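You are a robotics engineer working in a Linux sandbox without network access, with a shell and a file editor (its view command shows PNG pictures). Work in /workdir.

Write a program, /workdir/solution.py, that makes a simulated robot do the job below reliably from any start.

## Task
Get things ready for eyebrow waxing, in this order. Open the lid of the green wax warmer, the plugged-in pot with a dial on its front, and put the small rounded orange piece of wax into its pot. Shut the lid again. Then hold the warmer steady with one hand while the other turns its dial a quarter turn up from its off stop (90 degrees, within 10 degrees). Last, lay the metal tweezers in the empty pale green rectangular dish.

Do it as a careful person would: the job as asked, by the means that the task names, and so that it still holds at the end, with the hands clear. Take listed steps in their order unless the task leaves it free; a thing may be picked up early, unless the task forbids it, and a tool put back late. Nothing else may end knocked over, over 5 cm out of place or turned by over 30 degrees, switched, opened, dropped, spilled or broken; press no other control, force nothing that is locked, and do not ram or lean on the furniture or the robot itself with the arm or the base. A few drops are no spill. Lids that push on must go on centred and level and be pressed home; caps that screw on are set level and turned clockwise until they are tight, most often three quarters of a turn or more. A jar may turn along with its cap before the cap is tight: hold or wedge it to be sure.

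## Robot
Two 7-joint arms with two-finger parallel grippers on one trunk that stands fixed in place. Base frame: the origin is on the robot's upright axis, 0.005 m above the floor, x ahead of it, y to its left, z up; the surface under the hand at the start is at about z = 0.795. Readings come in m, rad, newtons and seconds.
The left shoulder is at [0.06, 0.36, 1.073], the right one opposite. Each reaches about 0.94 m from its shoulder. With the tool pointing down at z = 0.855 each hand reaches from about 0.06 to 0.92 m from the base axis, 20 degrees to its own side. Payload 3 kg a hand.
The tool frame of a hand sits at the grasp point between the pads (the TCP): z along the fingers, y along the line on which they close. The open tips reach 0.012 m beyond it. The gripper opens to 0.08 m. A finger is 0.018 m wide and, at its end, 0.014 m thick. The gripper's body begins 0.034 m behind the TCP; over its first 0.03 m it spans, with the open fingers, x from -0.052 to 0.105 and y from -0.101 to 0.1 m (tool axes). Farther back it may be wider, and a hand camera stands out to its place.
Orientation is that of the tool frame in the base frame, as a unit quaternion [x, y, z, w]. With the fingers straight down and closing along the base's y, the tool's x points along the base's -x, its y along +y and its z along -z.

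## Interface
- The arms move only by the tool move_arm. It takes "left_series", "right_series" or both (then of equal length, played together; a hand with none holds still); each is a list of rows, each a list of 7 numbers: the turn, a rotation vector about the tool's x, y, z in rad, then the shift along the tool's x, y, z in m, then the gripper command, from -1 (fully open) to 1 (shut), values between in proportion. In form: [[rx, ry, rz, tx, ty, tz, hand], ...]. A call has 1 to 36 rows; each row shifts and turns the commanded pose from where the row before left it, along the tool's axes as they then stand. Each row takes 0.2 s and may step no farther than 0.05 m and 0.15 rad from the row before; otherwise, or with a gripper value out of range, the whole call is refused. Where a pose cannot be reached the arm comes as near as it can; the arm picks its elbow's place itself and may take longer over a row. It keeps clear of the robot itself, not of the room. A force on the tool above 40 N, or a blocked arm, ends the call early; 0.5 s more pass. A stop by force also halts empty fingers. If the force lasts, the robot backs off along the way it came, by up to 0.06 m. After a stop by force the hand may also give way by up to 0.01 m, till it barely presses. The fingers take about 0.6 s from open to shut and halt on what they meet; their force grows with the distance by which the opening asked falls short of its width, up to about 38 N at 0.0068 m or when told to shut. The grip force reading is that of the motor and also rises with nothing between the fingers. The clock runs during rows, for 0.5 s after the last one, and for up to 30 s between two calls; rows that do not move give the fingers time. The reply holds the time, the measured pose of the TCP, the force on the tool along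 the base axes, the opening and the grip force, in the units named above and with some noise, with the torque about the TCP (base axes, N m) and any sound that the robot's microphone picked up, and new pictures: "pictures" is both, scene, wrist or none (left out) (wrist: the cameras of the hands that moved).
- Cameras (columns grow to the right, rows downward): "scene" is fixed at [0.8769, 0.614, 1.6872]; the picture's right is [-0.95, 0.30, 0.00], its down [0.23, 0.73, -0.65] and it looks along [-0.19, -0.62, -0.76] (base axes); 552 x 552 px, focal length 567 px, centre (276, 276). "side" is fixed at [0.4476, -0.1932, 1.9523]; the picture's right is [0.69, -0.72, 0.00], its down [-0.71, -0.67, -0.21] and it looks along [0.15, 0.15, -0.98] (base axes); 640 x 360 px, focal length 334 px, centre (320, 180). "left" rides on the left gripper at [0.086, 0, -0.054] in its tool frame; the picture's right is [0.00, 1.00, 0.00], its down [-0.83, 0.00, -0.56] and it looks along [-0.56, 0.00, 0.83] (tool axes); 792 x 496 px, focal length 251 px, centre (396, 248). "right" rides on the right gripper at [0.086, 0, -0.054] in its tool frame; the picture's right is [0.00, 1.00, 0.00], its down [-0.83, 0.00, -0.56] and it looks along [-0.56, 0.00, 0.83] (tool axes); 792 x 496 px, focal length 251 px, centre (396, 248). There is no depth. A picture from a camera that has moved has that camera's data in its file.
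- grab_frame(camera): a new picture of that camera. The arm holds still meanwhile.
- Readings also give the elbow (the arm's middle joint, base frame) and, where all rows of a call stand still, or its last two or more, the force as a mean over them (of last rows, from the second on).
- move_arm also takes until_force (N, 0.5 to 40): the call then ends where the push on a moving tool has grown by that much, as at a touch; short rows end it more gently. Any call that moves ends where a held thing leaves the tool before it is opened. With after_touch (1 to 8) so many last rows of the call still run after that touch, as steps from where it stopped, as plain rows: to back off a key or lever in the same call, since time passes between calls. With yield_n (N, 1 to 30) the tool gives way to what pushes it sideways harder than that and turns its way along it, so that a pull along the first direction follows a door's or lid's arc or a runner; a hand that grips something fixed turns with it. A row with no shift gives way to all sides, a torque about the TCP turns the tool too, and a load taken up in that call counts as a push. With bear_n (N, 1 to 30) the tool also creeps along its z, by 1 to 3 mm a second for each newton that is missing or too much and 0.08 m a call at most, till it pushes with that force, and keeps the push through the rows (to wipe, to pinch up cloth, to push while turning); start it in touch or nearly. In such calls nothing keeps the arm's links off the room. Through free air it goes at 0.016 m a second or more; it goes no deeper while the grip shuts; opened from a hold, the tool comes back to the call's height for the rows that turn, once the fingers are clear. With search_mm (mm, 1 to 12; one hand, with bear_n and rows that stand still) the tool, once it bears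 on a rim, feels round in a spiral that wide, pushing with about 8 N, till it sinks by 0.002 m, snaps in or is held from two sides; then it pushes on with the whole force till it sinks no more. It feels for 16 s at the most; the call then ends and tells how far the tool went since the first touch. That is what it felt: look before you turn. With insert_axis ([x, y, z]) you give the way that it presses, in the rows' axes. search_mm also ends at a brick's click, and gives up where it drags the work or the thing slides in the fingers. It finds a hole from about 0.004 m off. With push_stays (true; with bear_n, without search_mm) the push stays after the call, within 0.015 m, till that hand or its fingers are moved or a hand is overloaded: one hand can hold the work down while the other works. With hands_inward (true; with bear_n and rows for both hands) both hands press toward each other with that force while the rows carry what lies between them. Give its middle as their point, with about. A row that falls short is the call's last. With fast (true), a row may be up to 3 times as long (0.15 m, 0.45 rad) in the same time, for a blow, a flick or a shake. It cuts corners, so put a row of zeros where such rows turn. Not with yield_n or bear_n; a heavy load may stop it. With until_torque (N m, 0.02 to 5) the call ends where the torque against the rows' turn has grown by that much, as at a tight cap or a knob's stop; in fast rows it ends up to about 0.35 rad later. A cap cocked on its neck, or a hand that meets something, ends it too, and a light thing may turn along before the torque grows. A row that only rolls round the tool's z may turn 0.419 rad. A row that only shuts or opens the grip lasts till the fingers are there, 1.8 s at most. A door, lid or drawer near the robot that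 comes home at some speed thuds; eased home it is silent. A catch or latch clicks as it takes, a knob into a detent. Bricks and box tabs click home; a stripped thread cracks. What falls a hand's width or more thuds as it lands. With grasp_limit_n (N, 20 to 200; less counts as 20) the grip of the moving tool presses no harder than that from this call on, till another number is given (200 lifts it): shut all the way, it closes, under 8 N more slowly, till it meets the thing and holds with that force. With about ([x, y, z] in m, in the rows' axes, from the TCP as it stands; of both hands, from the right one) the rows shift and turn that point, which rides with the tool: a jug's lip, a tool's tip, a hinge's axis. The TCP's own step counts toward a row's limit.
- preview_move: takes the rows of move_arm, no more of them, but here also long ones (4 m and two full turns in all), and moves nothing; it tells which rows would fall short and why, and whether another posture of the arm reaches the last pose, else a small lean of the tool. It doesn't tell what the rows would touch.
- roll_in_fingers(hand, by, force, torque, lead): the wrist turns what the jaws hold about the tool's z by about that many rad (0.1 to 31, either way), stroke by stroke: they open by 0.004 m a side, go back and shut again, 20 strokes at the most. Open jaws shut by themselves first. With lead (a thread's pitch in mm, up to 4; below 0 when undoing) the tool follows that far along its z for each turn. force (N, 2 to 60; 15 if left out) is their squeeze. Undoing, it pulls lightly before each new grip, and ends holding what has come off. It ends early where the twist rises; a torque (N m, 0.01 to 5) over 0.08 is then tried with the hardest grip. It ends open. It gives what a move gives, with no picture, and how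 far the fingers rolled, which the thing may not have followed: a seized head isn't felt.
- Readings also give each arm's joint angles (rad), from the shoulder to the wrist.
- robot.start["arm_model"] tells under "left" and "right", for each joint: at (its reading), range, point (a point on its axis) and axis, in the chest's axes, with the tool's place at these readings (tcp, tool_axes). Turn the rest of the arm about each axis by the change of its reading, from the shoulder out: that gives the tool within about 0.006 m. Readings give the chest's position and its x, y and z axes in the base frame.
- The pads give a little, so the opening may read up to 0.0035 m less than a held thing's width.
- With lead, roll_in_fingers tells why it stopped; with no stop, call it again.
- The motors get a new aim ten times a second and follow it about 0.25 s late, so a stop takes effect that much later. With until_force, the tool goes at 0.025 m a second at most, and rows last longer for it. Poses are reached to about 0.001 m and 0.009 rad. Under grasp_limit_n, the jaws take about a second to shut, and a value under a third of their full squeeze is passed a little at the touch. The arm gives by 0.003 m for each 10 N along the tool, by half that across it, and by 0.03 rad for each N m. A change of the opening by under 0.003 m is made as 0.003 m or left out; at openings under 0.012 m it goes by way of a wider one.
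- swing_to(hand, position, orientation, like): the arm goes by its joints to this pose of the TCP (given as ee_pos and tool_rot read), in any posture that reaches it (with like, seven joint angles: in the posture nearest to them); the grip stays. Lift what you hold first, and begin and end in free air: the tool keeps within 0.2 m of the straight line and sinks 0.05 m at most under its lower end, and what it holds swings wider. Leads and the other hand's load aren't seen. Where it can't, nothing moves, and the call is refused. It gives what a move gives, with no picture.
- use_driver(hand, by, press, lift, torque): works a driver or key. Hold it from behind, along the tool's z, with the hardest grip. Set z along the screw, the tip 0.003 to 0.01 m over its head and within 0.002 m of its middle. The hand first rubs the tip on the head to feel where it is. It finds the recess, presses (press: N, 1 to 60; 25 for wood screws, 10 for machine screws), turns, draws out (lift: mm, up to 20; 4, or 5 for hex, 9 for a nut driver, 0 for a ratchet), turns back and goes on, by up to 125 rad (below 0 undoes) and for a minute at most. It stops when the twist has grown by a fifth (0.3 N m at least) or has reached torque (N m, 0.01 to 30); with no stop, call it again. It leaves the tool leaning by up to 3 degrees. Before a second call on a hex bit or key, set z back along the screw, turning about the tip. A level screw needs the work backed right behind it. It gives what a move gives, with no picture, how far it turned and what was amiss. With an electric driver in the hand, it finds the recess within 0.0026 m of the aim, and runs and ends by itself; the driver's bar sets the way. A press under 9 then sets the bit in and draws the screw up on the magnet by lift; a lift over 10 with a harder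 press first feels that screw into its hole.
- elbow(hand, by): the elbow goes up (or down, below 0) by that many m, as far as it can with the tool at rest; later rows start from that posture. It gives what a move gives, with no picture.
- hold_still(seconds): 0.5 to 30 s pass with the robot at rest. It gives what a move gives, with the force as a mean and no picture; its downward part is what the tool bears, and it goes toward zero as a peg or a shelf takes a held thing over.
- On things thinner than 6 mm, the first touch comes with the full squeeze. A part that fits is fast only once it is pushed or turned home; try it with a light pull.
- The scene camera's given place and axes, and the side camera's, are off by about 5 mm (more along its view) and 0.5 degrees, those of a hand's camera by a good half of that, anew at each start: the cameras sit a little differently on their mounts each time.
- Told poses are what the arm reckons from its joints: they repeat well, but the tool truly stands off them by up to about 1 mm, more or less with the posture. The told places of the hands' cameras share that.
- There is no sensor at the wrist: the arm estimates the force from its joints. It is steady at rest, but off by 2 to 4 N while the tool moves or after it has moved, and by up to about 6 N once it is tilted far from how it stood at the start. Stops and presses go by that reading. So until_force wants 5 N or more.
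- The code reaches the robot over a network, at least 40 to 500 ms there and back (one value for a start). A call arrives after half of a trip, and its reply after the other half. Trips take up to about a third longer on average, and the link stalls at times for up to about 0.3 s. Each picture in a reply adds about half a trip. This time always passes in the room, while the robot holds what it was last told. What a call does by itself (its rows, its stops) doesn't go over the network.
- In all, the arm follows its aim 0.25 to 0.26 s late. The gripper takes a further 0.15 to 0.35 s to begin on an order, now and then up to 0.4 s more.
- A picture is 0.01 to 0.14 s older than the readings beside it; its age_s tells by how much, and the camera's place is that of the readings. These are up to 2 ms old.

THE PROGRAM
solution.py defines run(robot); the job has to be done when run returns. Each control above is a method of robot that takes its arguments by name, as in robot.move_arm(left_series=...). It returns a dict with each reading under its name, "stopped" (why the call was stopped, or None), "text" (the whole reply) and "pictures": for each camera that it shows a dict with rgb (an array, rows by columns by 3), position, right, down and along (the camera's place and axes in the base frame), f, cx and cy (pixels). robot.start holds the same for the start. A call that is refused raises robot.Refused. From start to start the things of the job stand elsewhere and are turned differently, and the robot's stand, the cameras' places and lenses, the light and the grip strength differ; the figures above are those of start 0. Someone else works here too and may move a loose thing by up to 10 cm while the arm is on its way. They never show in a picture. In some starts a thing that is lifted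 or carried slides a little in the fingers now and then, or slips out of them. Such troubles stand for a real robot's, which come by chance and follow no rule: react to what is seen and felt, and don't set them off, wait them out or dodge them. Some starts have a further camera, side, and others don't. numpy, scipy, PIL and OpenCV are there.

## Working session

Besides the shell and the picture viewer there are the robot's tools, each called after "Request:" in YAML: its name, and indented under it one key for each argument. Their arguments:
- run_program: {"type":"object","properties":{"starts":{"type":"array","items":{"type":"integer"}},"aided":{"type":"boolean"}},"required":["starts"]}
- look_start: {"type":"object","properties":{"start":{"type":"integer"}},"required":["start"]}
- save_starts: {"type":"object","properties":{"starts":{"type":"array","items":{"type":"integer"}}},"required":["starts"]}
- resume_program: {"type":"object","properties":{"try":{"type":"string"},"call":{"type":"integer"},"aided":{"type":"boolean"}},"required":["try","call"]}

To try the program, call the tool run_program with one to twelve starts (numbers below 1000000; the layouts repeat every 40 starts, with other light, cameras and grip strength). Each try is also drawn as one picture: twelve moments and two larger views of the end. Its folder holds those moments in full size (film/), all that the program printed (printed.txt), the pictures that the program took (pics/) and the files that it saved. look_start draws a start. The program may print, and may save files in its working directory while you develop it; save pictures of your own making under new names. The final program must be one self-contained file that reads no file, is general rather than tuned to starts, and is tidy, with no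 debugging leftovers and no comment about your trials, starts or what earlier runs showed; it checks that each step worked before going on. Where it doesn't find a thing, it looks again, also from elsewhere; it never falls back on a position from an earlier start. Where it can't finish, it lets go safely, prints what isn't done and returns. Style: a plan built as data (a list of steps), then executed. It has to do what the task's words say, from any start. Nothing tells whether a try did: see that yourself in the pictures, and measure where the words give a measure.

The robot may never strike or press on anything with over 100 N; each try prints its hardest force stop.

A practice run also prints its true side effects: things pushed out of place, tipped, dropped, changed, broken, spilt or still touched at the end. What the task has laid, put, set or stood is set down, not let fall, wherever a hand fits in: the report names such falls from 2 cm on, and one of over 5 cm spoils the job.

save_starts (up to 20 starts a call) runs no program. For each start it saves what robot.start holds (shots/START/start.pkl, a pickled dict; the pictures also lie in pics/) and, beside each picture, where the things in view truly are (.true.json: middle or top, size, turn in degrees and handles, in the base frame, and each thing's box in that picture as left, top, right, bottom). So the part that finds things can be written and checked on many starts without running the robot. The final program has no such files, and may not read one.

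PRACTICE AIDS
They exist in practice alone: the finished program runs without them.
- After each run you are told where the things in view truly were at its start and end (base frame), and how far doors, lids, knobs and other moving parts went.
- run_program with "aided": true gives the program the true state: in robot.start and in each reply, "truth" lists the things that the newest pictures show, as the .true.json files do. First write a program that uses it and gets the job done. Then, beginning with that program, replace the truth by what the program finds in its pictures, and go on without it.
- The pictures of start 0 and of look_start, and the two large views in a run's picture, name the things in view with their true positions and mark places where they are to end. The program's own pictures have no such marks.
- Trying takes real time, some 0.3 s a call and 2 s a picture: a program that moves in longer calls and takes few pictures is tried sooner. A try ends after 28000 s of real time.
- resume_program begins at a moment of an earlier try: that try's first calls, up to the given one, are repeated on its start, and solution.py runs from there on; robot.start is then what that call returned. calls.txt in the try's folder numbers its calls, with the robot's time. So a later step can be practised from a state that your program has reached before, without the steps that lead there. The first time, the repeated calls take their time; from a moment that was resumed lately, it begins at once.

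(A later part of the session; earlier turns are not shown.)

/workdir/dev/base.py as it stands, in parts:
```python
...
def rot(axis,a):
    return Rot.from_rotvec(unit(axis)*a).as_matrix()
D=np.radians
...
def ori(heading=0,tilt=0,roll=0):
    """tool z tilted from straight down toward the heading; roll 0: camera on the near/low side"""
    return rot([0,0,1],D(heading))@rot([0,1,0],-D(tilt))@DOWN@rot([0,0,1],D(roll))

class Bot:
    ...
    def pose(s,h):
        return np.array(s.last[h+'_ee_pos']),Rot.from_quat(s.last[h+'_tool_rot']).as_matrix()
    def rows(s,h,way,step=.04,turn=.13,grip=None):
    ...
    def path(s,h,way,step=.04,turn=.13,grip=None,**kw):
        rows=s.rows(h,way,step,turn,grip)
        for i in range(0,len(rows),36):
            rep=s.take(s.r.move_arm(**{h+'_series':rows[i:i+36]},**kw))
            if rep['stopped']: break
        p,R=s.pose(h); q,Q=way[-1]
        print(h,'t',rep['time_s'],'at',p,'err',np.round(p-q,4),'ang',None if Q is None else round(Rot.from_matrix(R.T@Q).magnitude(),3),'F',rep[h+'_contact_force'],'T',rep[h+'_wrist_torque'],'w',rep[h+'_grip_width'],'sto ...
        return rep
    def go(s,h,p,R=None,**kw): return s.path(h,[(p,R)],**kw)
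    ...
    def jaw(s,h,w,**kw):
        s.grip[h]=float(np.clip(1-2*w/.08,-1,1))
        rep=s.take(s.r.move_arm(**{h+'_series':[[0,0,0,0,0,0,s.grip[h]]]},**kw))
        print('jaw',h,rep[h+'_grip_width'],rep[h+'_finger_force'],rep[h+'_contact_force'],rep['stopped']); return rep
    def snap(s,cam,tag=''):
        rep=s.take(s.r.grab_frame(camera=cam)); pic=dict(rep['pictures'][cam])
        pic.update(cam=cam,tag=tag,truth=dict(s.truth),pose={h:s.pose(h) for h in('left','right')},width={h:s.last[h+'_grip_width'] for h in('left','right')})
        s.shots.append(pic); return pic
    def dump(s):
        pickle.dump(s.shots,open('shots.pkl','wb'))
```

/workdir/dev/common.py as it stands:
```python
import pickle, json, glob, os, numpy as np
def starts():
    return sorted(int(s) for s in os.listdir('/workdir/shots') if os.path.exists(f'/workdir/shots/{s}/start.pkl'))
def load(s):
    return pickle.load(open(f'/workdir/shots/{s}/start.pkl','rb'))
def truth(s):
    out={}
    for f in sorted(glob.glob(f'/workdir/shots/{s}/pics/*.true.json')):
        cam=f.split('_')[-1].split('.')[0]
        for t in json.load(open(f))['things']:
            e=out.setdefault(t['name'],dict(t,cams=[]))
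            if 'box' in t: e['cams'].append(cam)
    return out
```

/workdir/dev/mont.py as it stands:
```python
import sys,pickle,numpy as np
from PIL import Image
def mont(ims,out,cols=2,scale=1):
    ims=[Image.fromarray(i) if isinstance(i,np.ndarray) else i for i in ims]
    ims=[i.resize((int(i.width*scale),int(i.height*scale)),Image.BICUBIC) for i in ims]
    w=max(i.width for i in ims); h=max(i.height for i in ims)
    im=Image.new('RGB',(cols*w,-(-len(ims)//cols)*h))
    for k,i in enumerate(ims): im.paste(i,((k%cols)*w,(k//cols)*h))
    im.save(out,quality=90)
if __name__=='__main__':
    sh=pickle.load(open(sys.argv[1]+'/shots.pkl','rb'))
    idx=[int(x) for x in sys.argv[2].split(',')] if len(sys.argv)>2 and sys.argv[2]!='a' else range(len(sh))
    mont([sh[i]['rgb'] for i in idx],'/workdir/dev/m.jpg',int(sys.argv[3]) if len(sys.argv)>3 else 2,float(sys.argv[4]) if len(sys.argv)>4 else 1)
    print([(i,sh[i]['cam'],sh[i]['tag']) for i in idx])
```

View /workdir/dev/m.jpg

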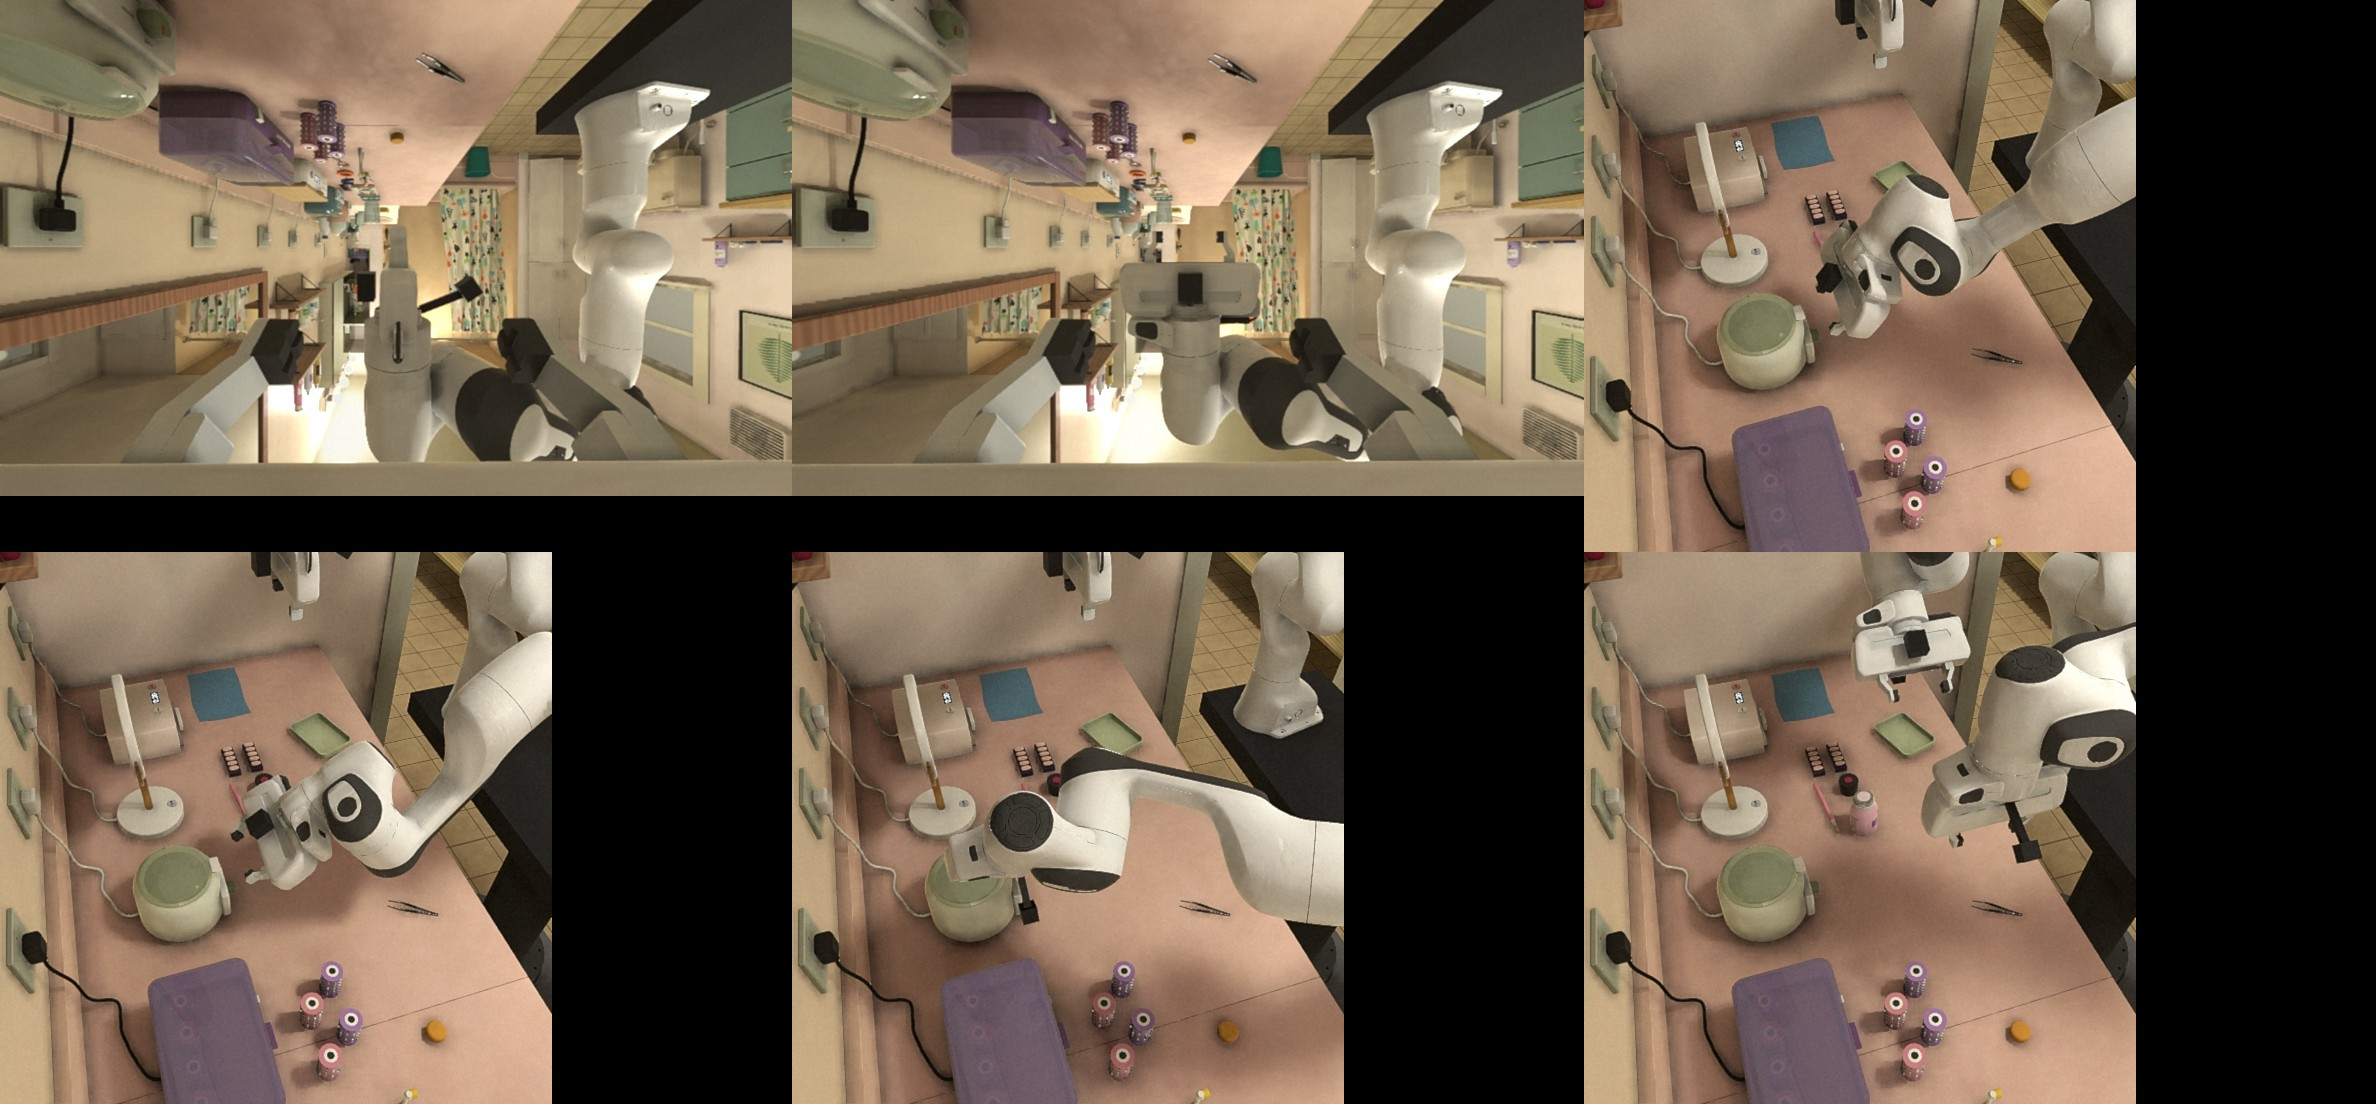

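View /workdir/dev/m2.jpg

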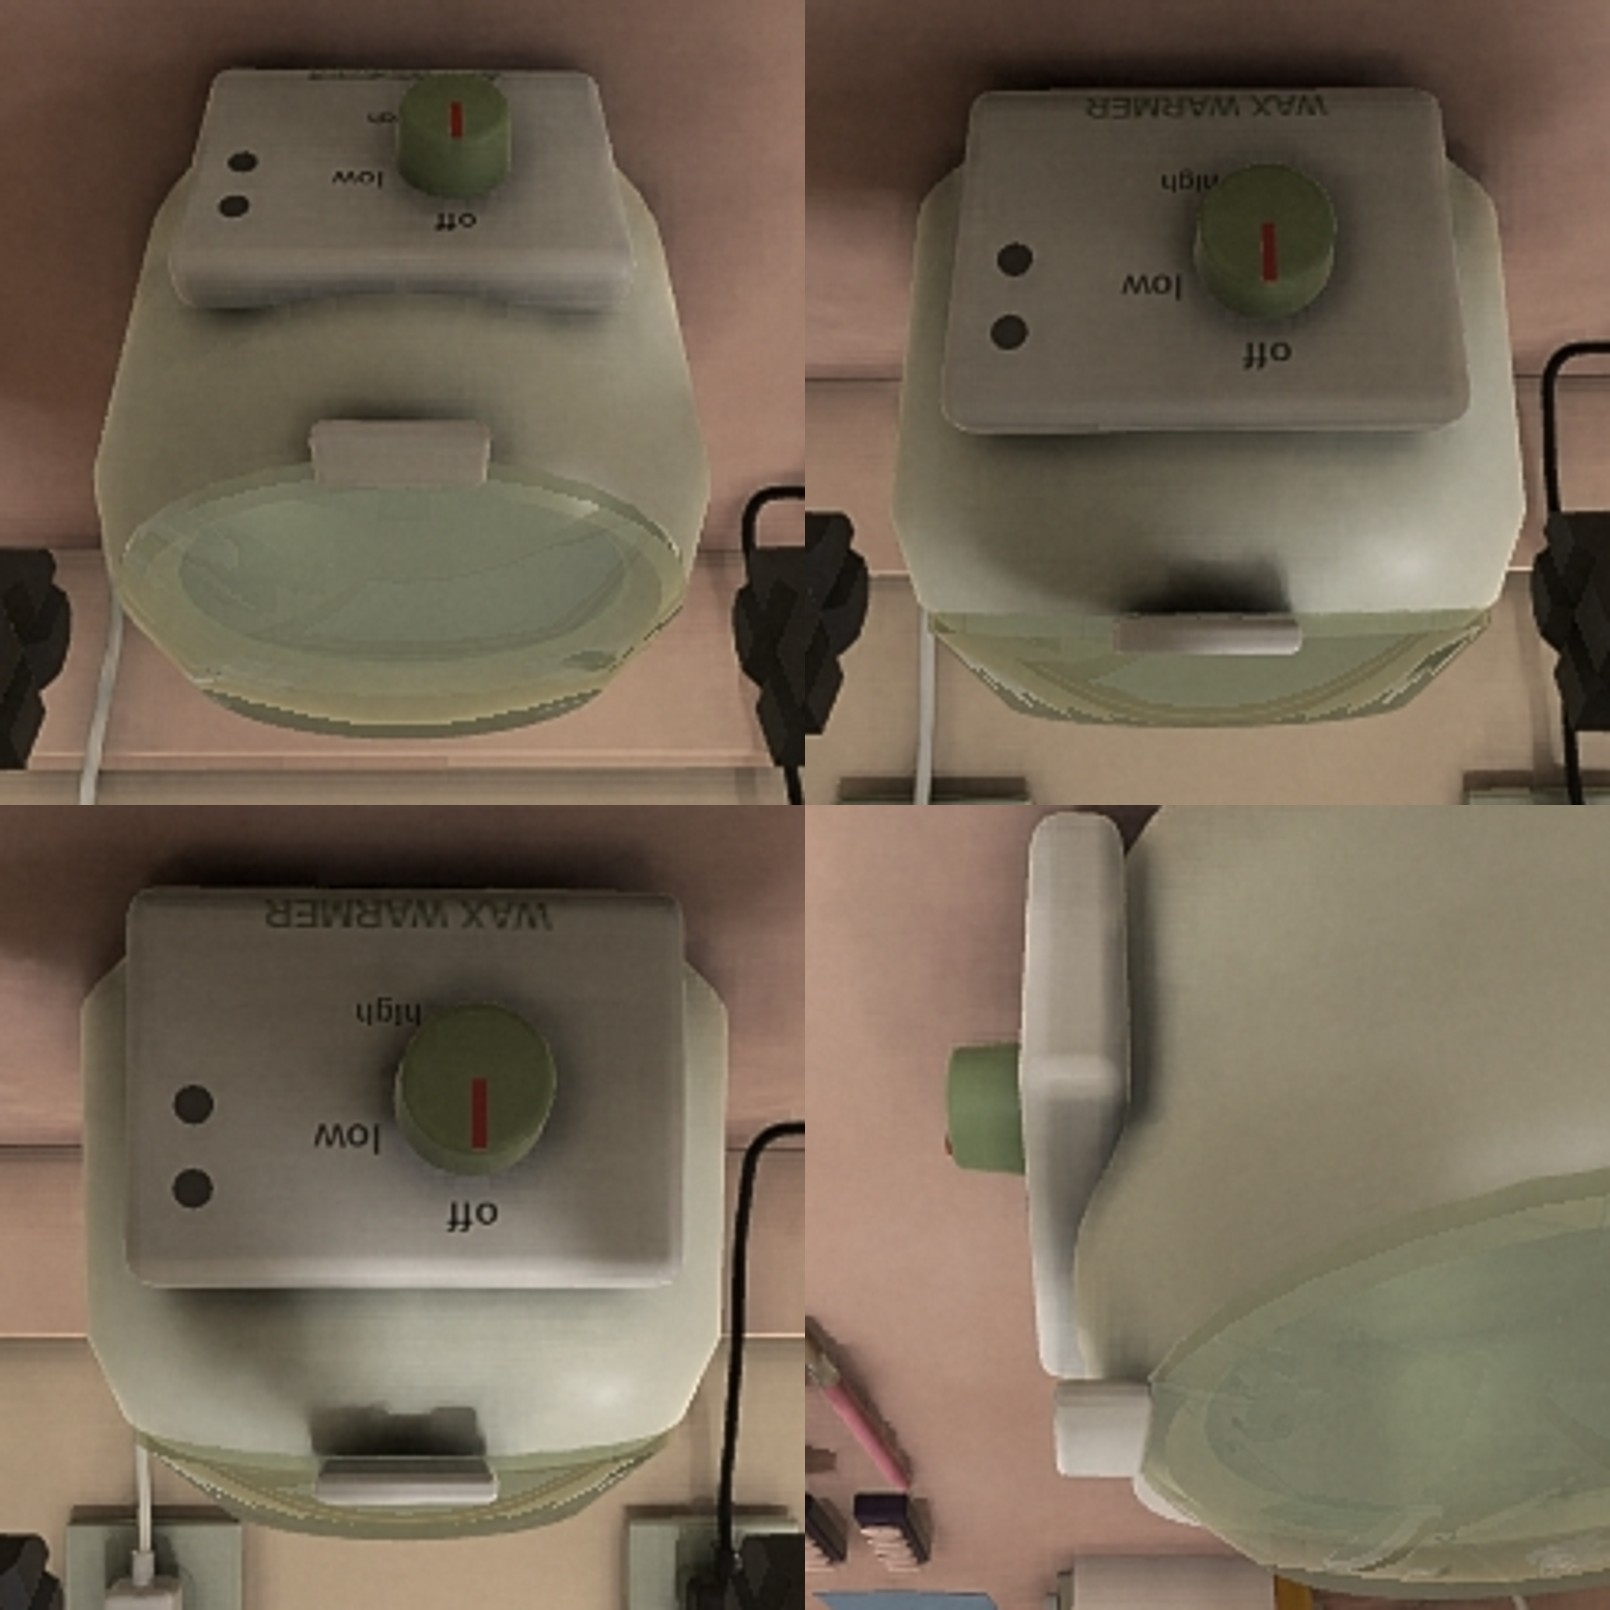

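```bash
cd /workdir/dev && cat > geo.py <<'E'
import numpy as np
def camR(p): return np.array([p['right'],p['down'],p['along']],float)
def proj(p,X):
    c=(np.asarray(X,float)-p['position'])@camR(p).T
    return np.stack([p['cx']-.5+p['f']*c[...,0]/c[...,2],p['cy']-.5+p['f']*c[...,1]/c[...,2]],-1)
def ray(p,uv):
    d=np.array([(uv[0]+.5-p['cx'])/p['f'],(uv[1]+.5-p['cy'])/p['f'],1])@camR(p); return d/np.linalg.norm(d)
def tri(obs):
    A=np.zeros((3,3));b=np.zeros(3)
    for p,uv in obs:
        d=ray(p,uv);M=np.eye(3)-np.outer(d,d);A+=M;b+=M@p['position']
    X=np.linalg.solve(A,b); return X,[np.round(proj(p,X)-uv,1) for p,uv in obs]
def onplane(p,uv,n,c):
    d=ray(p,uv); n=np.array(n,float); return p['position']+d*(c-n@p['position'])/(n@d)
E
python - <<'E'
import pickle,numpy as np
from geo import *
np.set_printoptions(precision=4,suppress=True)
sh=pickle.load(open('../runs/003_start0/shots.pkl','rb'))
org={1:(275,165),2:(277,175),4:(277,113),7:(315,75)}
def px(i,x,y): return np.array(org[i])+(np.array([x,y])+.5)/3.5-.5
O=np.array([.8805,.028,.795])
F={'lampA':{1:(242,161),2:(209,259),4:(193,299)},'lampB':{1:(233,206),2:(204,332),4:(192,384)},
'ptr0':{1:(456,103),2:(463,224),4:(479,275)},'ptr1':{1:(457,137),2:(465,281),4:(479,343),7:(143,348)},
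'tabR':{1:(310,430),2:(310,636),4:(317,688)},'tabL':{1:(490,430),2:(495,636),4:(497,688),7:(252,600)},
'panTR':{1:(168,262),2:(138,425),4:(126,480)},'panTL':{1:(635,262),2:(665,425),4:(683,480)},'panBR':{1:(213,70),2:(168,90),4:(128,86)},'panBL':{1:(597,70),2:(632,90),4:(683,86)}}
for n,o in F.items():
    X,r=tri([(sh[i],px(i,*uv)) for i,uv in o.items()]); print(n,X-O,r)
# silhouettes -> radius at height
def sil(i,x,y):
    p=sh[i]; d=ray(p,px(i,x,y)); c=p['position']-O
    t=-(c[:2]@d[:2])/(d[:2]@d[:2]); q=c+t*d; return np.hypot(*q[:2]),q[2]
for i,pts in {4:[(128,150),(82,200),(86,535),(130,615),(137,630),(290,718),(684,152),(727,200),(724,535),(680,617),(668,632),(530,718)],2:[(89,515),(120,610),(128,632),(205,707),(720,515),(692,608),(682,632),(600,707)]}.items():
    for q in pts: print(i,q,np.round(sil(i,*q),4))
for q in [(402,280),(556,280)]: print(onplane(sh[4],px(4,*q),[1,0,0],.7875)-O)
for q in [(143,300),(215,300),(150,242),(155,362),(215,238),(218,368)]: print(onplane(sh[7],px(7,*q),[0,1,0],.037)-O)
for q in [(252,580),(345,580),(252,670),(335,670)]: print(onplane(sh[7],px(7,*q),[0,1,0],.028+(.014 if q[1]<600 else -.014))-O)
for q in [(315,486),(488,486)]: print(onplane(sh[1],px(1,*q),[0,0,1],.795+.104)-O)
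for q in [(400,619),(400,654)]: print(onplane(sh[2],px(2,*q),[1,0,0],.80)-O)
print('wall', tri([(sh[0],(506,440)),(sh[2],(503,918-496)),(sh[4],(1275-792,835-496))]))
print('socket corner', tri([(sh[0],(336,426)),(sh[2],(341,895-496))]))
print('frame corner', onplane(sh[4],(1067-792,922-496),[1,0,0],1.04))
E
```

```text
lampA [-0.0828 -0.0346  0.0406] [array([0.6, 0.1]), array([-0.2, -0.1]), array([-0.5,  0.1])]
lampB [-0.0826 -0.0346  0.0537] [array([0.7, 0.1]), array([-0.5, -0. ]), array([-0.3,  0.1])]
ptr0 [-0.0974  0.0088  0.0404] [array([0.3, 0. ]), array([-0.3, -0.2]), array([-0. ,  0.2])]
ptr1 [-0.0979  0.0089  0.05  ] [array([ 0.6, -1.1]), array([-0.2, -0.2]), array([0.3, 0.5]), array([0.9, 0.8])]
tabR [-0.0774 -0.0157  0.1014] [array([ 1.2, -0.1]), array([-0.9,  0.5]), array([-0.4, -0.3])]
tabL [-0.0775  0.0131  0.1017] [array([-0.3,  0.6]), array([-0.5,  1.1]), array([-0.1,  0.5]), array([-0.2, -2.2])]
panTR [-0.0827 -0.0443  0.0689] [array([0.8, 0.3]), array([-1. , -0.7]), array([0.1, 0.7])]
panTL [-0.083   0.0414  0.069 ] [array([0.1, 0.3]), array([-0.3, -1.4]), array([0.2, 1.2])]
panBR [-0.0806 -0.0459  0.006 ] [array([1.1, 0.1]), array([-0.7,  0.5]), array([-0.9, -0.6])]
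panBL [-0.0809  0.0424  0.0063] [array([-0.3,  0.1]), array([ 0.1, -0.3]), array([0.4, 0.2])]
4 (128, 150) [ 0.0682 -0.0066]
4 (82, 200) [0.0777 0.0069]
4 (86, 535) [0.0762 0.0798]
4 (130, 615) [0.0669 0.098 ]
4 (137, 630) [0.0653 0.1015]
4 (290, 718) [0.0303 0.1251]
4 (684, 152) [ 0.0643 -0.0075]
4 (727, 200) [0.0734 0.0054]
4 (724, 535) [0.0724 0.0797]
4 (680, 617) [0.063  0.0985]
4 (668, 632) [0.0604 0.1022]
4 (530, 718) [0.0284 0.1251]
2 (89, 515) [0.0752 0.0793]
2 (120, 610) [0.0666 0.0987]
2 (128, 632) [0.0645 0.1032]
2 (205, 707) [0.0468 0.1188]
2 (720, 515) [0.0719 0.0796]
2 (692, 608) [0.0638 0.0989]
2 (682, 632) [0.0612 0.1038]
2 (600, 707) [0.0422 0.1194]
[-0.093  -0.0019  0.04  ]
[-0.093   0.0201  0.0399]
[-0.0993  0.009   0.0377]
[-0.0857  0.009   0.0376]
[-0.099   0.009   0.0224]
[-0.096   0.009   0.0528]
[-0.0863  0.009   0.0212]
[-0.0845  0.009   0.0541]
[-0.0773  0.014   0.1001]
[-0.0631  0.014   0.1   ]
[-0.0781 -0.014   0.1038]
[-0.0631 -0.014   0.1037]
[-0.0632 -0.0166  0.104 ]
[-0.0633  0.0137  0.104 ]
[-0.0805 -0.0012  0.0986]
[-0.0805 -0.0012  0.1035]
wall (array([1.0488, 0.1654, 0.9931]), [array([ 1.3, -0.8]), array([-2.9,  3.3]), array([ 1.6, -2.1])])
socket corner (array([ 1.0967, -0.0577,  0.9713]), [array([0.7, 0. ]), array([-0.6,  0.1])])
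frame corner [ 1.04   -0.149   1.1216]
```

```bash
cd /workdir/dev
sed -i 's/if not l.startswith((.left_.,.right_.,.chest.,.time_s.))/if not l.startswith(("left","right","chest","time_s"))/' base.py
cat >> base.py <<'E'
def wframe(b):
    t=b.truth; piv=np.array(t['wax warmer lid']['pivot']); d=np.array(t['wax warmer dial']['pivot'])
    v=piv-d; yaw=np.arctan2(v[1],v[0])-np.arctan2(-.01,.151)
    Rw=rot([0,0,1],yaw); O=(piv-Rw@[.0685,0,.101]+d-Rw@[-.0825,.01,.041])/2
    return O,Rw,np.degrees(yaw)
def state(b):
    t=b.truth; print('   TRUTH lid',t['wax warmer lid']['now'],'dial',t['wax warmer dial']['now'],'W',t['wax warmer']['centre'],t['wax warmer']['yaw'],t['wax warmer']['tilt'],'q',b.last['left_joint angles'],b.last['right_joint angles'])
E
cat > e2.py <<'E'
def run(robot):
    b=Bot(robot)
    O,Rw,yaw=wframe(b); P=lambda *v:O+Rw@np.array(v,float)
    h='left' if O[1]>-.01 else 'right'
    def tab(a,r=.143): return P(.0685-r*np.cos(D(a)),0,.1015+r*np.sin(D(a)))
    try:
        a0=b.truth['wax warmer lid']['now']
        o='right' if h=='left' else 'left'
        b.go(o,[.45,.38 if o=='left' else -.38,1.15],ori())
        R=ori(yaw,50); z=R[:,2]
        b.go(h,tab(a0)-z*.06+[0,0,.03],R,grip=-.2); b.snap(h)
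        b.go(h,tab(a0)-z*.03,R)
        b.go(h,tab(a0)-z*.008,R,until_force=8); b.snap(h)
        b.jaw(h,0,grasp_limit_n=20); b.snap(h); state(b)
        prev=a0
        for a in [a0+3,a0+8,30,45,60,70,80,90,97]:
            R=ori(yaw,50+max(0,a-30)*.3); z=R[:,2]
            way=[(tab(x)-z*.008,ori(yaw,50+max(0,x-30)*.3)) for x in np.linspace(prev,a,5)[1:]]
            pv=robot.preview_move(**{h+'_series':b.rows(h,way)}); print(pv['text'][-300:], [k for k in pv if not k.startswith(('left_','right_'))])
            if np.linalg.norm(way[-1][0]-[.06,.36 if h=='left' else -.36,1.073])>.925: break
            b.path(h,way,pictures='wrist'); state(b); prev=a
        b.snap(h); b.snap('scene')
        b.jaw(h,.05)
        p,R=b.pose(h); b.go(h,p-R[:,2]*.05,R); b.snap(h); state(b)
        b.go(h,P(-.06,0,.25),ori(yaw,20)); b.snap(h); b.snap('scene'); state(b)
        b.go(h,P(-.03,0,.22),ori(yaw,15)); b.snap(h); b.snap('side')
    finally:
        b.dump()
E
cat base.py e2.py > ../solution.py
```

```text
(no output)
```

Request:
run_program:
  starts: [12]
  aided: true

```text
start 12: the program ran to its end; ended at 42 s after 37 calls; force stops 0; side effects: none; picture: runs/004_start12/film.png
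truly, at the start (base frame, m): wax warmer lid middle [0.806, 0.02, 0.902], turned to -0.0 degrees (shut 0.0, open 100.0); wax block middle [0.403, 0.177, 0.802], turned 119.0 degrees; wax warmer middle [0.803, 0.019, 0.842], turned -86.0 degrees; wax warmer dial middle [0.716, 0.023, 0.834], turned to 0.0 degrees (shut 0.0, open 140.0); tweezers middle [0.489, 0.092, 0.796], turned 42.0 degrees; wax dish middle [0.452, -0.049, 0.802], turned 163.0 degrees; makeup mirror head middle [0.843, -0.218, 1.025], turned to 0.0 degrees (shut 0.0, open 40.0); dabber dish middle [0.591, -0.125, 0.883], slid to -0.0 (shut 0.0, open 0.004); polish remover dabber middle [0.591, -0.125, 0.835], turned -86.0 degrees; gel pot lid middle [0.598, -0.235, 0.82], turned -86.0 degrees; gel polish pot middle [0.598, -0.235, 0.804], turned -86.0 degrees; nail gel brush middle [0.655, -0.191, 0.798], turned 9.0 degrees; first false fingernail middle [0.603, -0.303, 0.813], turned -86.0 degrees; first false fingernail middle [0.653, -0.3, 0.813], turned -86.0 degrees; second false fingernail middle [0.604, -0.319, 0.813], turned -86.0 degrees; second false fingernail middle [0.654, -0.316, 0.813], turned -86.0 degrees
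truly, at the end (base frame, m): wax warmer lid middle [0.9, 0.026, 0.963], turned to 89.9 degrees (shut 0.0, open 100.0); wax block middle [0.403, 0.177, 0.802], turned 119.0 degrees; wax warmer middle [0.821, 0.02, 0.842], turned -86.0 degrees; wax warmer dial middle [0.734, 0.025, 0.834], turned to 0.0 degrees (shut 0.0, open 140.0); tweezers middle [0.489, 0.092, 0.796], turned 42.0 degrees; wax dish middle [0.452, -0.049, 0.802], turned 163.0 degrees; makeup mirror head middle [0.843, -0.218, 1.025], turned to 0.0 degrees (shut 0.0, open 40.0); wax warmer plug middle [1.017, -0.086, 1.014], turned -86.0 degrees; dabber dish middle [0.591, -0.125, 0.883], slid to -0.0 (shut 0.0, open 0.004); wax warmer cord middle [0.968, -0.063, 0.849]; hot roller set plug middle [0.999, 0.183, 1.014], turned -86.0 degrees; polish remover dabber middle [0.591, -0.125, 0.835], turned -86.0 degrees; roller set switch middle [0.714, 0.234, 0.814], turned to -11.0 degrees (shut -11.0, open 11.0); hot roller set cord middle [0.941, 0.215, 0.847]; mirror light button middle [0.797, -0.222, 0.814], slid to -0.0 (shut 0.0, open 0.002); lighted makeup mirror middle [0.843, -0.218, 0.91], turned -86.0 degrees
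truly, parts that move: wax warmer lid turns from 0 (shut) to 100 (open) degrees: -0 at the start, -0 to 89.9 on the way, 89.9 at the end; wax warmer dial turns from 0 (shut) to 140 (open) degrees: 0 at the start, 0 to 0 on the way, 0 at the end; makeup mirror head turns from 0 (shut) to 40 (open) degrees: 0 at the start, 0 to 0 on the way, 0 at the end; dabber dish slides from 0 (shut) to 4 (open) mm: -0 at the start, -0 to -0 on the way, -0 at the end; roller set switch turns from -11 (shut) to 11 (open) degrees: -11 at the start, -11 to -11 on the way, -11 at the end; mirror light button slides from 0 (shut) to 2 (open) mm: -0 at the start, -0 to -0 on the way, -0 at the end; roller set lid turns from 0 (shut) to 92 (open) degrees: -0 at the start, -0 to -0 on the way, -0 at the end
 dial 0.0 W [0.802, 0.019, 0.843] -86.0 0 q [0.377, 0.632, 0.089, 1.506, -1.548, 0.463, 1.777] [0.105, -0.538, -0.131, 2.393, -0.07, 1.283, 0.012]
every row is in reach ['stopped', 'text', 'every row is in reach', 'truth', 'pictures']
left t 24.8 at [0.819  0.0211 1.0343] err [0.0007 0.0008 0.0017] ang 0.004 F [1.6, -0.7, -2.9] T [-0.04, 0.03, 0.04] w 0.0298 stop None []
   TRUTH lid 71.6 dial 0.0 W [0.802, 0.019, 0.843] -86.0 1 q [0.377, 0.679, 0.073, 1.415, -1.571, 0.461, 1.775] [0.105, -0.538, -0.131, 2.393, -0.07, 1.283, 0.012]
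every row is in reach ['stopped', 'text', 'every row is in reach', 'truth', 'pictures']
left t 27.1 at [0.8416 0.0208 1.0378] err [-0.0006 -0.0011 -0.0009] ang 0.006 F [-1.3, -1.6, -3.5] T [-0.02, -0.14, 0.06] w 0.0298 stop None []
   TRUTH lid 79.5 dial 0.0 W [0.803, 0.019, 0.842] -87.0 0 q [0.38, 0.747, 0.056, 1.311, -1.606, 0.452, 1.791] [0.105, -0.538, -0.131, 2.393, -0.07, 1.283, 0.012]
every row is in reach ['stopped', 'text', 'every row is in reach', 'truth', 'pictures']
left t 29.4 at [0.8663 0.0242 1.0408] err [-0.0005  0.0007  0.0003] ang 0.003 F [-1.4, -0.7, -5.3] T [-0.06, 0.0, 0.02] w 0.03 stop None []
   TRUTH lid 89.0 dial 0.0 W [0.806, 0.02, 0.843] -86.0 1 q [0.38, 0.824, 0.037, 1.19, -1.635, 0.45, 1.805] [0.105, -0.538, -0.131, 2.393, -0.07, 1.283, 0.012]
every row is in reach ['stopped', 'text', 'every row is in reach', 'truth', 'pictures']
left t 31.6 at [0.8848 0.0247 1.0395] err [0.0008 0.     0.0003] ang 0.003 F [-1.2, -0.5, -4.5] T [-0.11, -0.07, -0.02] w 0.0298 stop None []
   TRUTH lid 89.9 dial 0.0 W [0.821, 0.02, 0.842] -86.0 0 q [0.377, 0.897, 0.03, 1.082, -1.641, 0.443, 1.794] [0.105, -0.538, -0.131, 2.393, -0.07, 1.283, 0.012]
jaw left 0.0499 0.1 [-1.1, 0.0, -0.9] None
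left t 35.7 at [0.838  0.0213 1.0564] err [ 0.0002 -0.0001 -0.0002] ang 0.002 F [0.4, -0.8, 2.1] T [0.13, 0.14, 0.03] w 0.0499 stop None []
   TRUTH lid 89.9 dial 0.0 W [0.821, 0.02, 0.842] -86.0 0 q [0.431, 0.71, -0.005, 1.335, -1.735, 0.469, 1.939] [0.105, -0.538, -0.131, 2.393, -0.07, 1.283, 0.012]
left t 38.6 at [0.7459 0.0151 1.0424] err [-0.     -0.0004 -0.0006] ang 0.004 F [-0.9, 0.9, 1.2] T [-0.04, 0.0, 0.01] w 0.0499 stop None []
   TRUTH lid 89.9 dial 0.0 W [0.821, 0.02, 0.842] -86.0 0 q [0.138, 0.623, 0.483, 1.4, -0.578, 0.946, 0.859] [0.105, -0.538, -0.131, 2.393, -0.07, 1.283, 0.012]
left t 41.0 at [0.7752 0.017  1.0148] err [-0.0007 -0.0005  0.0018] ang 0.003 F [1.2, 0.1, 2.3] T [-0.03, 0.25, 0.02] w 0.0499 stop None []
```

```bash
cd /workdir && grep -v "every row" runs/004_start12/printed.txt | cut -c1-150 | head -18; python dev/mont.py runs/004_start12 1,2,3,6,8,4 3 .8
```

```text
right t 2.1 at [ 0.4495 -0.3803  1.1491] err [-0.0005 -0.0003 -0.0009] ang 0.005 F [1.0, 0.9, 1.0] T [0.03, 0.01, -0.06] w 0.0799 stop None []
left t 5.2 at [0.685  0.0112 0.9632] err [-0.0006 -0.0003  0.0001] ang 0.006 F [-0.8, -1.4, 0.8] T [0.17, -0.05, -0.02] w 0.048 stop None []
left t 7.0 at [0.7089 0.013  0.9135] err [ 0.0004 -0.     -0.0003] ang 0.003 F [-0.6, 1.1, 0.9] T [-0.1, 0.1, -0.25] w 0.048 stop None []
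left t 8.7 at [0.7252 0.0144 0.9   ] err [-0.0002  0.0003  0.0004] ang 0.006 F [0.8, 0.3, -0.7] T [-0.08, -0.08, -0.17] w 0.048 stop None []
jaw left 0.0298 20.2 [0.7, -0.2, -1.0] None
   TRUTH lid 0.0 dial 0.0 W [0.803, 0.02, 0.842] -86.0 0 q [0.403, 0.667, 0.099, 1.691, -1.623, 0.457, 1.957] [0.105, -0.538, -0.131, 2.393, -0.07, 1.
left t 13.7 at [0.7256 0.0142 0.9069] err [ 0.      0.     -0.0002] ang 0.006 F [-1.6, 1.2, -0.7] T [-0.1, 0.21, -0.32] w 0.0298 stop None []
   TRUTH lid 2.9 dial 0.0 W [0.803, 0.019, 0.842] -86.0 0 q [0.396, 0.654, 0.105, 1.695, -1.604, 0.449, 1.932] [0.105, -0.538, -0.131, 2.393, -0.07, 1
left t 15.9 at [0.7268 0.0145 0.919 ] err [ 0.      0.0003 -0.0005] ang 0.005 F [-0.5, 0.5, -1.4] T [-0.04, 0.06, -0.27] w 0.0298 stop None []
   TRUTH lid 7.9 dial 0.0 W [0.803, 0.019, 0.842] -86.0 0 q [0.391, 0.635, 0.108, 1.7, -1.581, 0.449, 1.908] [0.105, -0.538, -0.131, 2.393, -0.07, 1.2
left t 18.1 at [0.7447 0.0155 0.9716] err [0.0002 0.0001 0.0005] ang 0.008 F [2.0, 0.2, -2.0] T [0.18, 0.08, -0.24] w 0.0298 stop None []
   TRUTH lid 30.4 dial 0.0 W [0.803, 0.019, 0.843] -86.0 0 q [0.36, 0.585, 0.138, 1.67, -1.445, 0.466, 1.735] [0.105, -0.538, -0.131, 2.393, -0.07, 1.
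left t 20.3 at [0.7668 0.0164 0.9999] err [ 0.     -0.0005 -0.0004] ang 0.008 F [0.9, -0.2, -2.8] T [0.12, 0.11, -0.08] w 0.0298 stop None []
   TRUTH lid 45.1 dial 0.0 W [0.802, 0.019, 0.842] -86.0 0 q [0.363, 0.593, 0.122, 1.604, -1.468, 0.469, 1.731] [0.105, -0.538, -0.131, 2.393, -0.07, 
left t 22.5 at [0.7952 0.0184 1.0222] err [-0.0008 -0.0004 -0.0003] ang 0.005 F [0.3, 0.2, -2.9] T [-0.01, 0.12, -0.04] w 0.0298 stop None []
   TRUTH lid 60.1 dial 0.0 W [0.802, 0.019, 0.843] -86.0 0 q [0.377, 0.632, 0.089, 1.506, -1.548, 0.463, 1.777] [0.105, -0.538, -0.131, 2.393, -0.07, 
left t 24.8 at [0.819  0.0211 1.0343] err [0.0007 0.0008 0.0017] ang 0.004 F [1.6, -0.7, -2.9] T [-0.04, 0.03, 0.04] w 0.0298 stop None []
   TRUTH lid 71.6 dial 0.0 W [0.802, 0.019, 0.843] -86.0 1 q [0.377, 0.679, 0.073, 1.415, -1.571, 0.461, 1.775] [0.105, -0.538, -0.131, 2.393, -0.07, 
[(1, 'left', ''), (2, 'left', ''), (3, 'left', ''), (6, 'left', ''), (8, 'left', ''), (4, 'scene', '')]
```

View /workdir/dev/m.jpg

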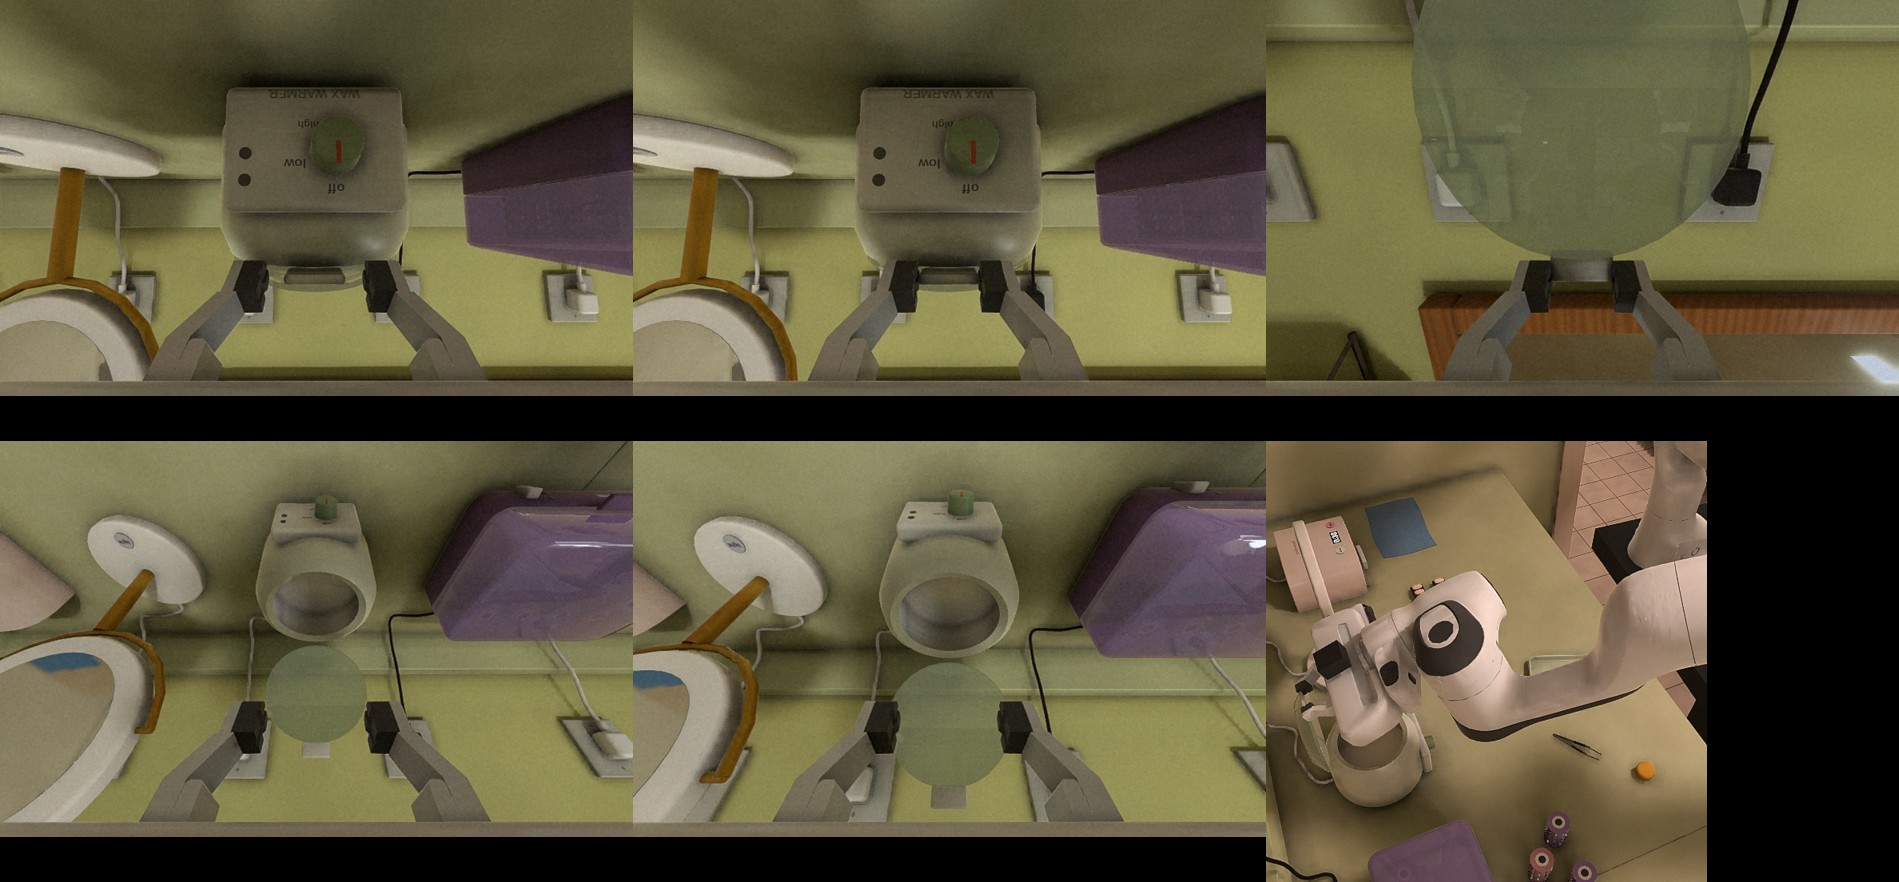

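```bash
cd /workdir/dev && python - <<'E'
import pickle,numpy as np,cv2
from geo import *
from base import *
from mont import mont
sh=pickle.load(open('../runs/004_start12/shots.pkl','rb'))
class B: pass
ims=[]
for i in (6,8,7):
    p=sh[i]; b=B(); b.truth=p['truth']; O,Rw,yaw=wframe(b)
    c=proj(p,O+[0,0,.09]); S=4 if i!=7 else 6; hw=400//S; x0,y0=int(c[0])-hw,int(c[1])-hw
    im=cv2.resize(p['rgb'][y0:y0+2*hw,x0:x0+2*hw],None,fx=S,fy=S,interpolation=cv2.INTER_CUBIC)
    im=np.clip(im*1.6,0,255).astype(np.uint8)
    a=np.linspace(0,6.283,40)
    for r,z,col in[(.065,.098,(255,0,0)),(.053,.098,(0,0,255)),(.053,.05,(255,255,0)),(.053,.03,(0,255,255))]:
        for u in proj(p,O+np.c_[r*np.cos(a),r*np.sin(a),0*a+z]@Rw.T):
            cv2.circle(im,tuple(np.round((u-[x0,y0]+.5)*S-.5).astype(int).tolist()),1,col,-1)
    ims.append(im)
mont(ims[1:],'m.jpg',2)
print(sh[8]['truth'].keys())
for n in ['lighted makeup mirror','hot roller set','roller set lid','wax warmer plug']: print(sh[8]['truth'].get(n))
E
```

```text
dict_keys(['wax warmer lid', 'wax block', 'wax warmer', 'wax warmer dial', 'tweezers', 'wax dish', 'makeup mirror head', 'dabber dish', 'polish remover dabber', 'gel pot lid', 'gel polish pot', 'nail gel brush', 'first false fingernail', 'second false fingernail', 'fifth false fingernail', 'fourth false fingernail', 'third false fingernail', 'press-on nail stand', 'roller set switch', 'hot roller', 'mirror light button', 'wax warmer cord', 'lighted makeup mirror', 'wax warmer plug', 'hot roller set plug', 'hot roller set cord', 'roller set lid', 'lighted makeup mirror plug'])
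{'name': 'lighted makeup mirror', 'centre': [0.843, -0.218, 0.91], 'size': [0.212, 0.136, 0.233], 'yaw': -86.0, 'tilt': 0, 'foot_top_z': [0.793, 1.026]}
None
{'name': 'roller set lid', 'centre': [0.786, 0.309, 0.884], 'handles': [[0.7, 0.303, 0.847]], 'moves': 'turns', 'axis': [-0.07, 1.0, 0.0], 'pivot': [0.863, 0.314, 0.84], 'now': -0.0, 'shut_open': [0.0, 92.0]}
{'name': 'wax warmer plug', 'centre': [1.017, -0.086, 1.014], 'size': [0.032, 0.036, 0.043], 'yaw': -86.0, 'tilt': 90, 'foot_top_z': [0.996, 1.032]}
```

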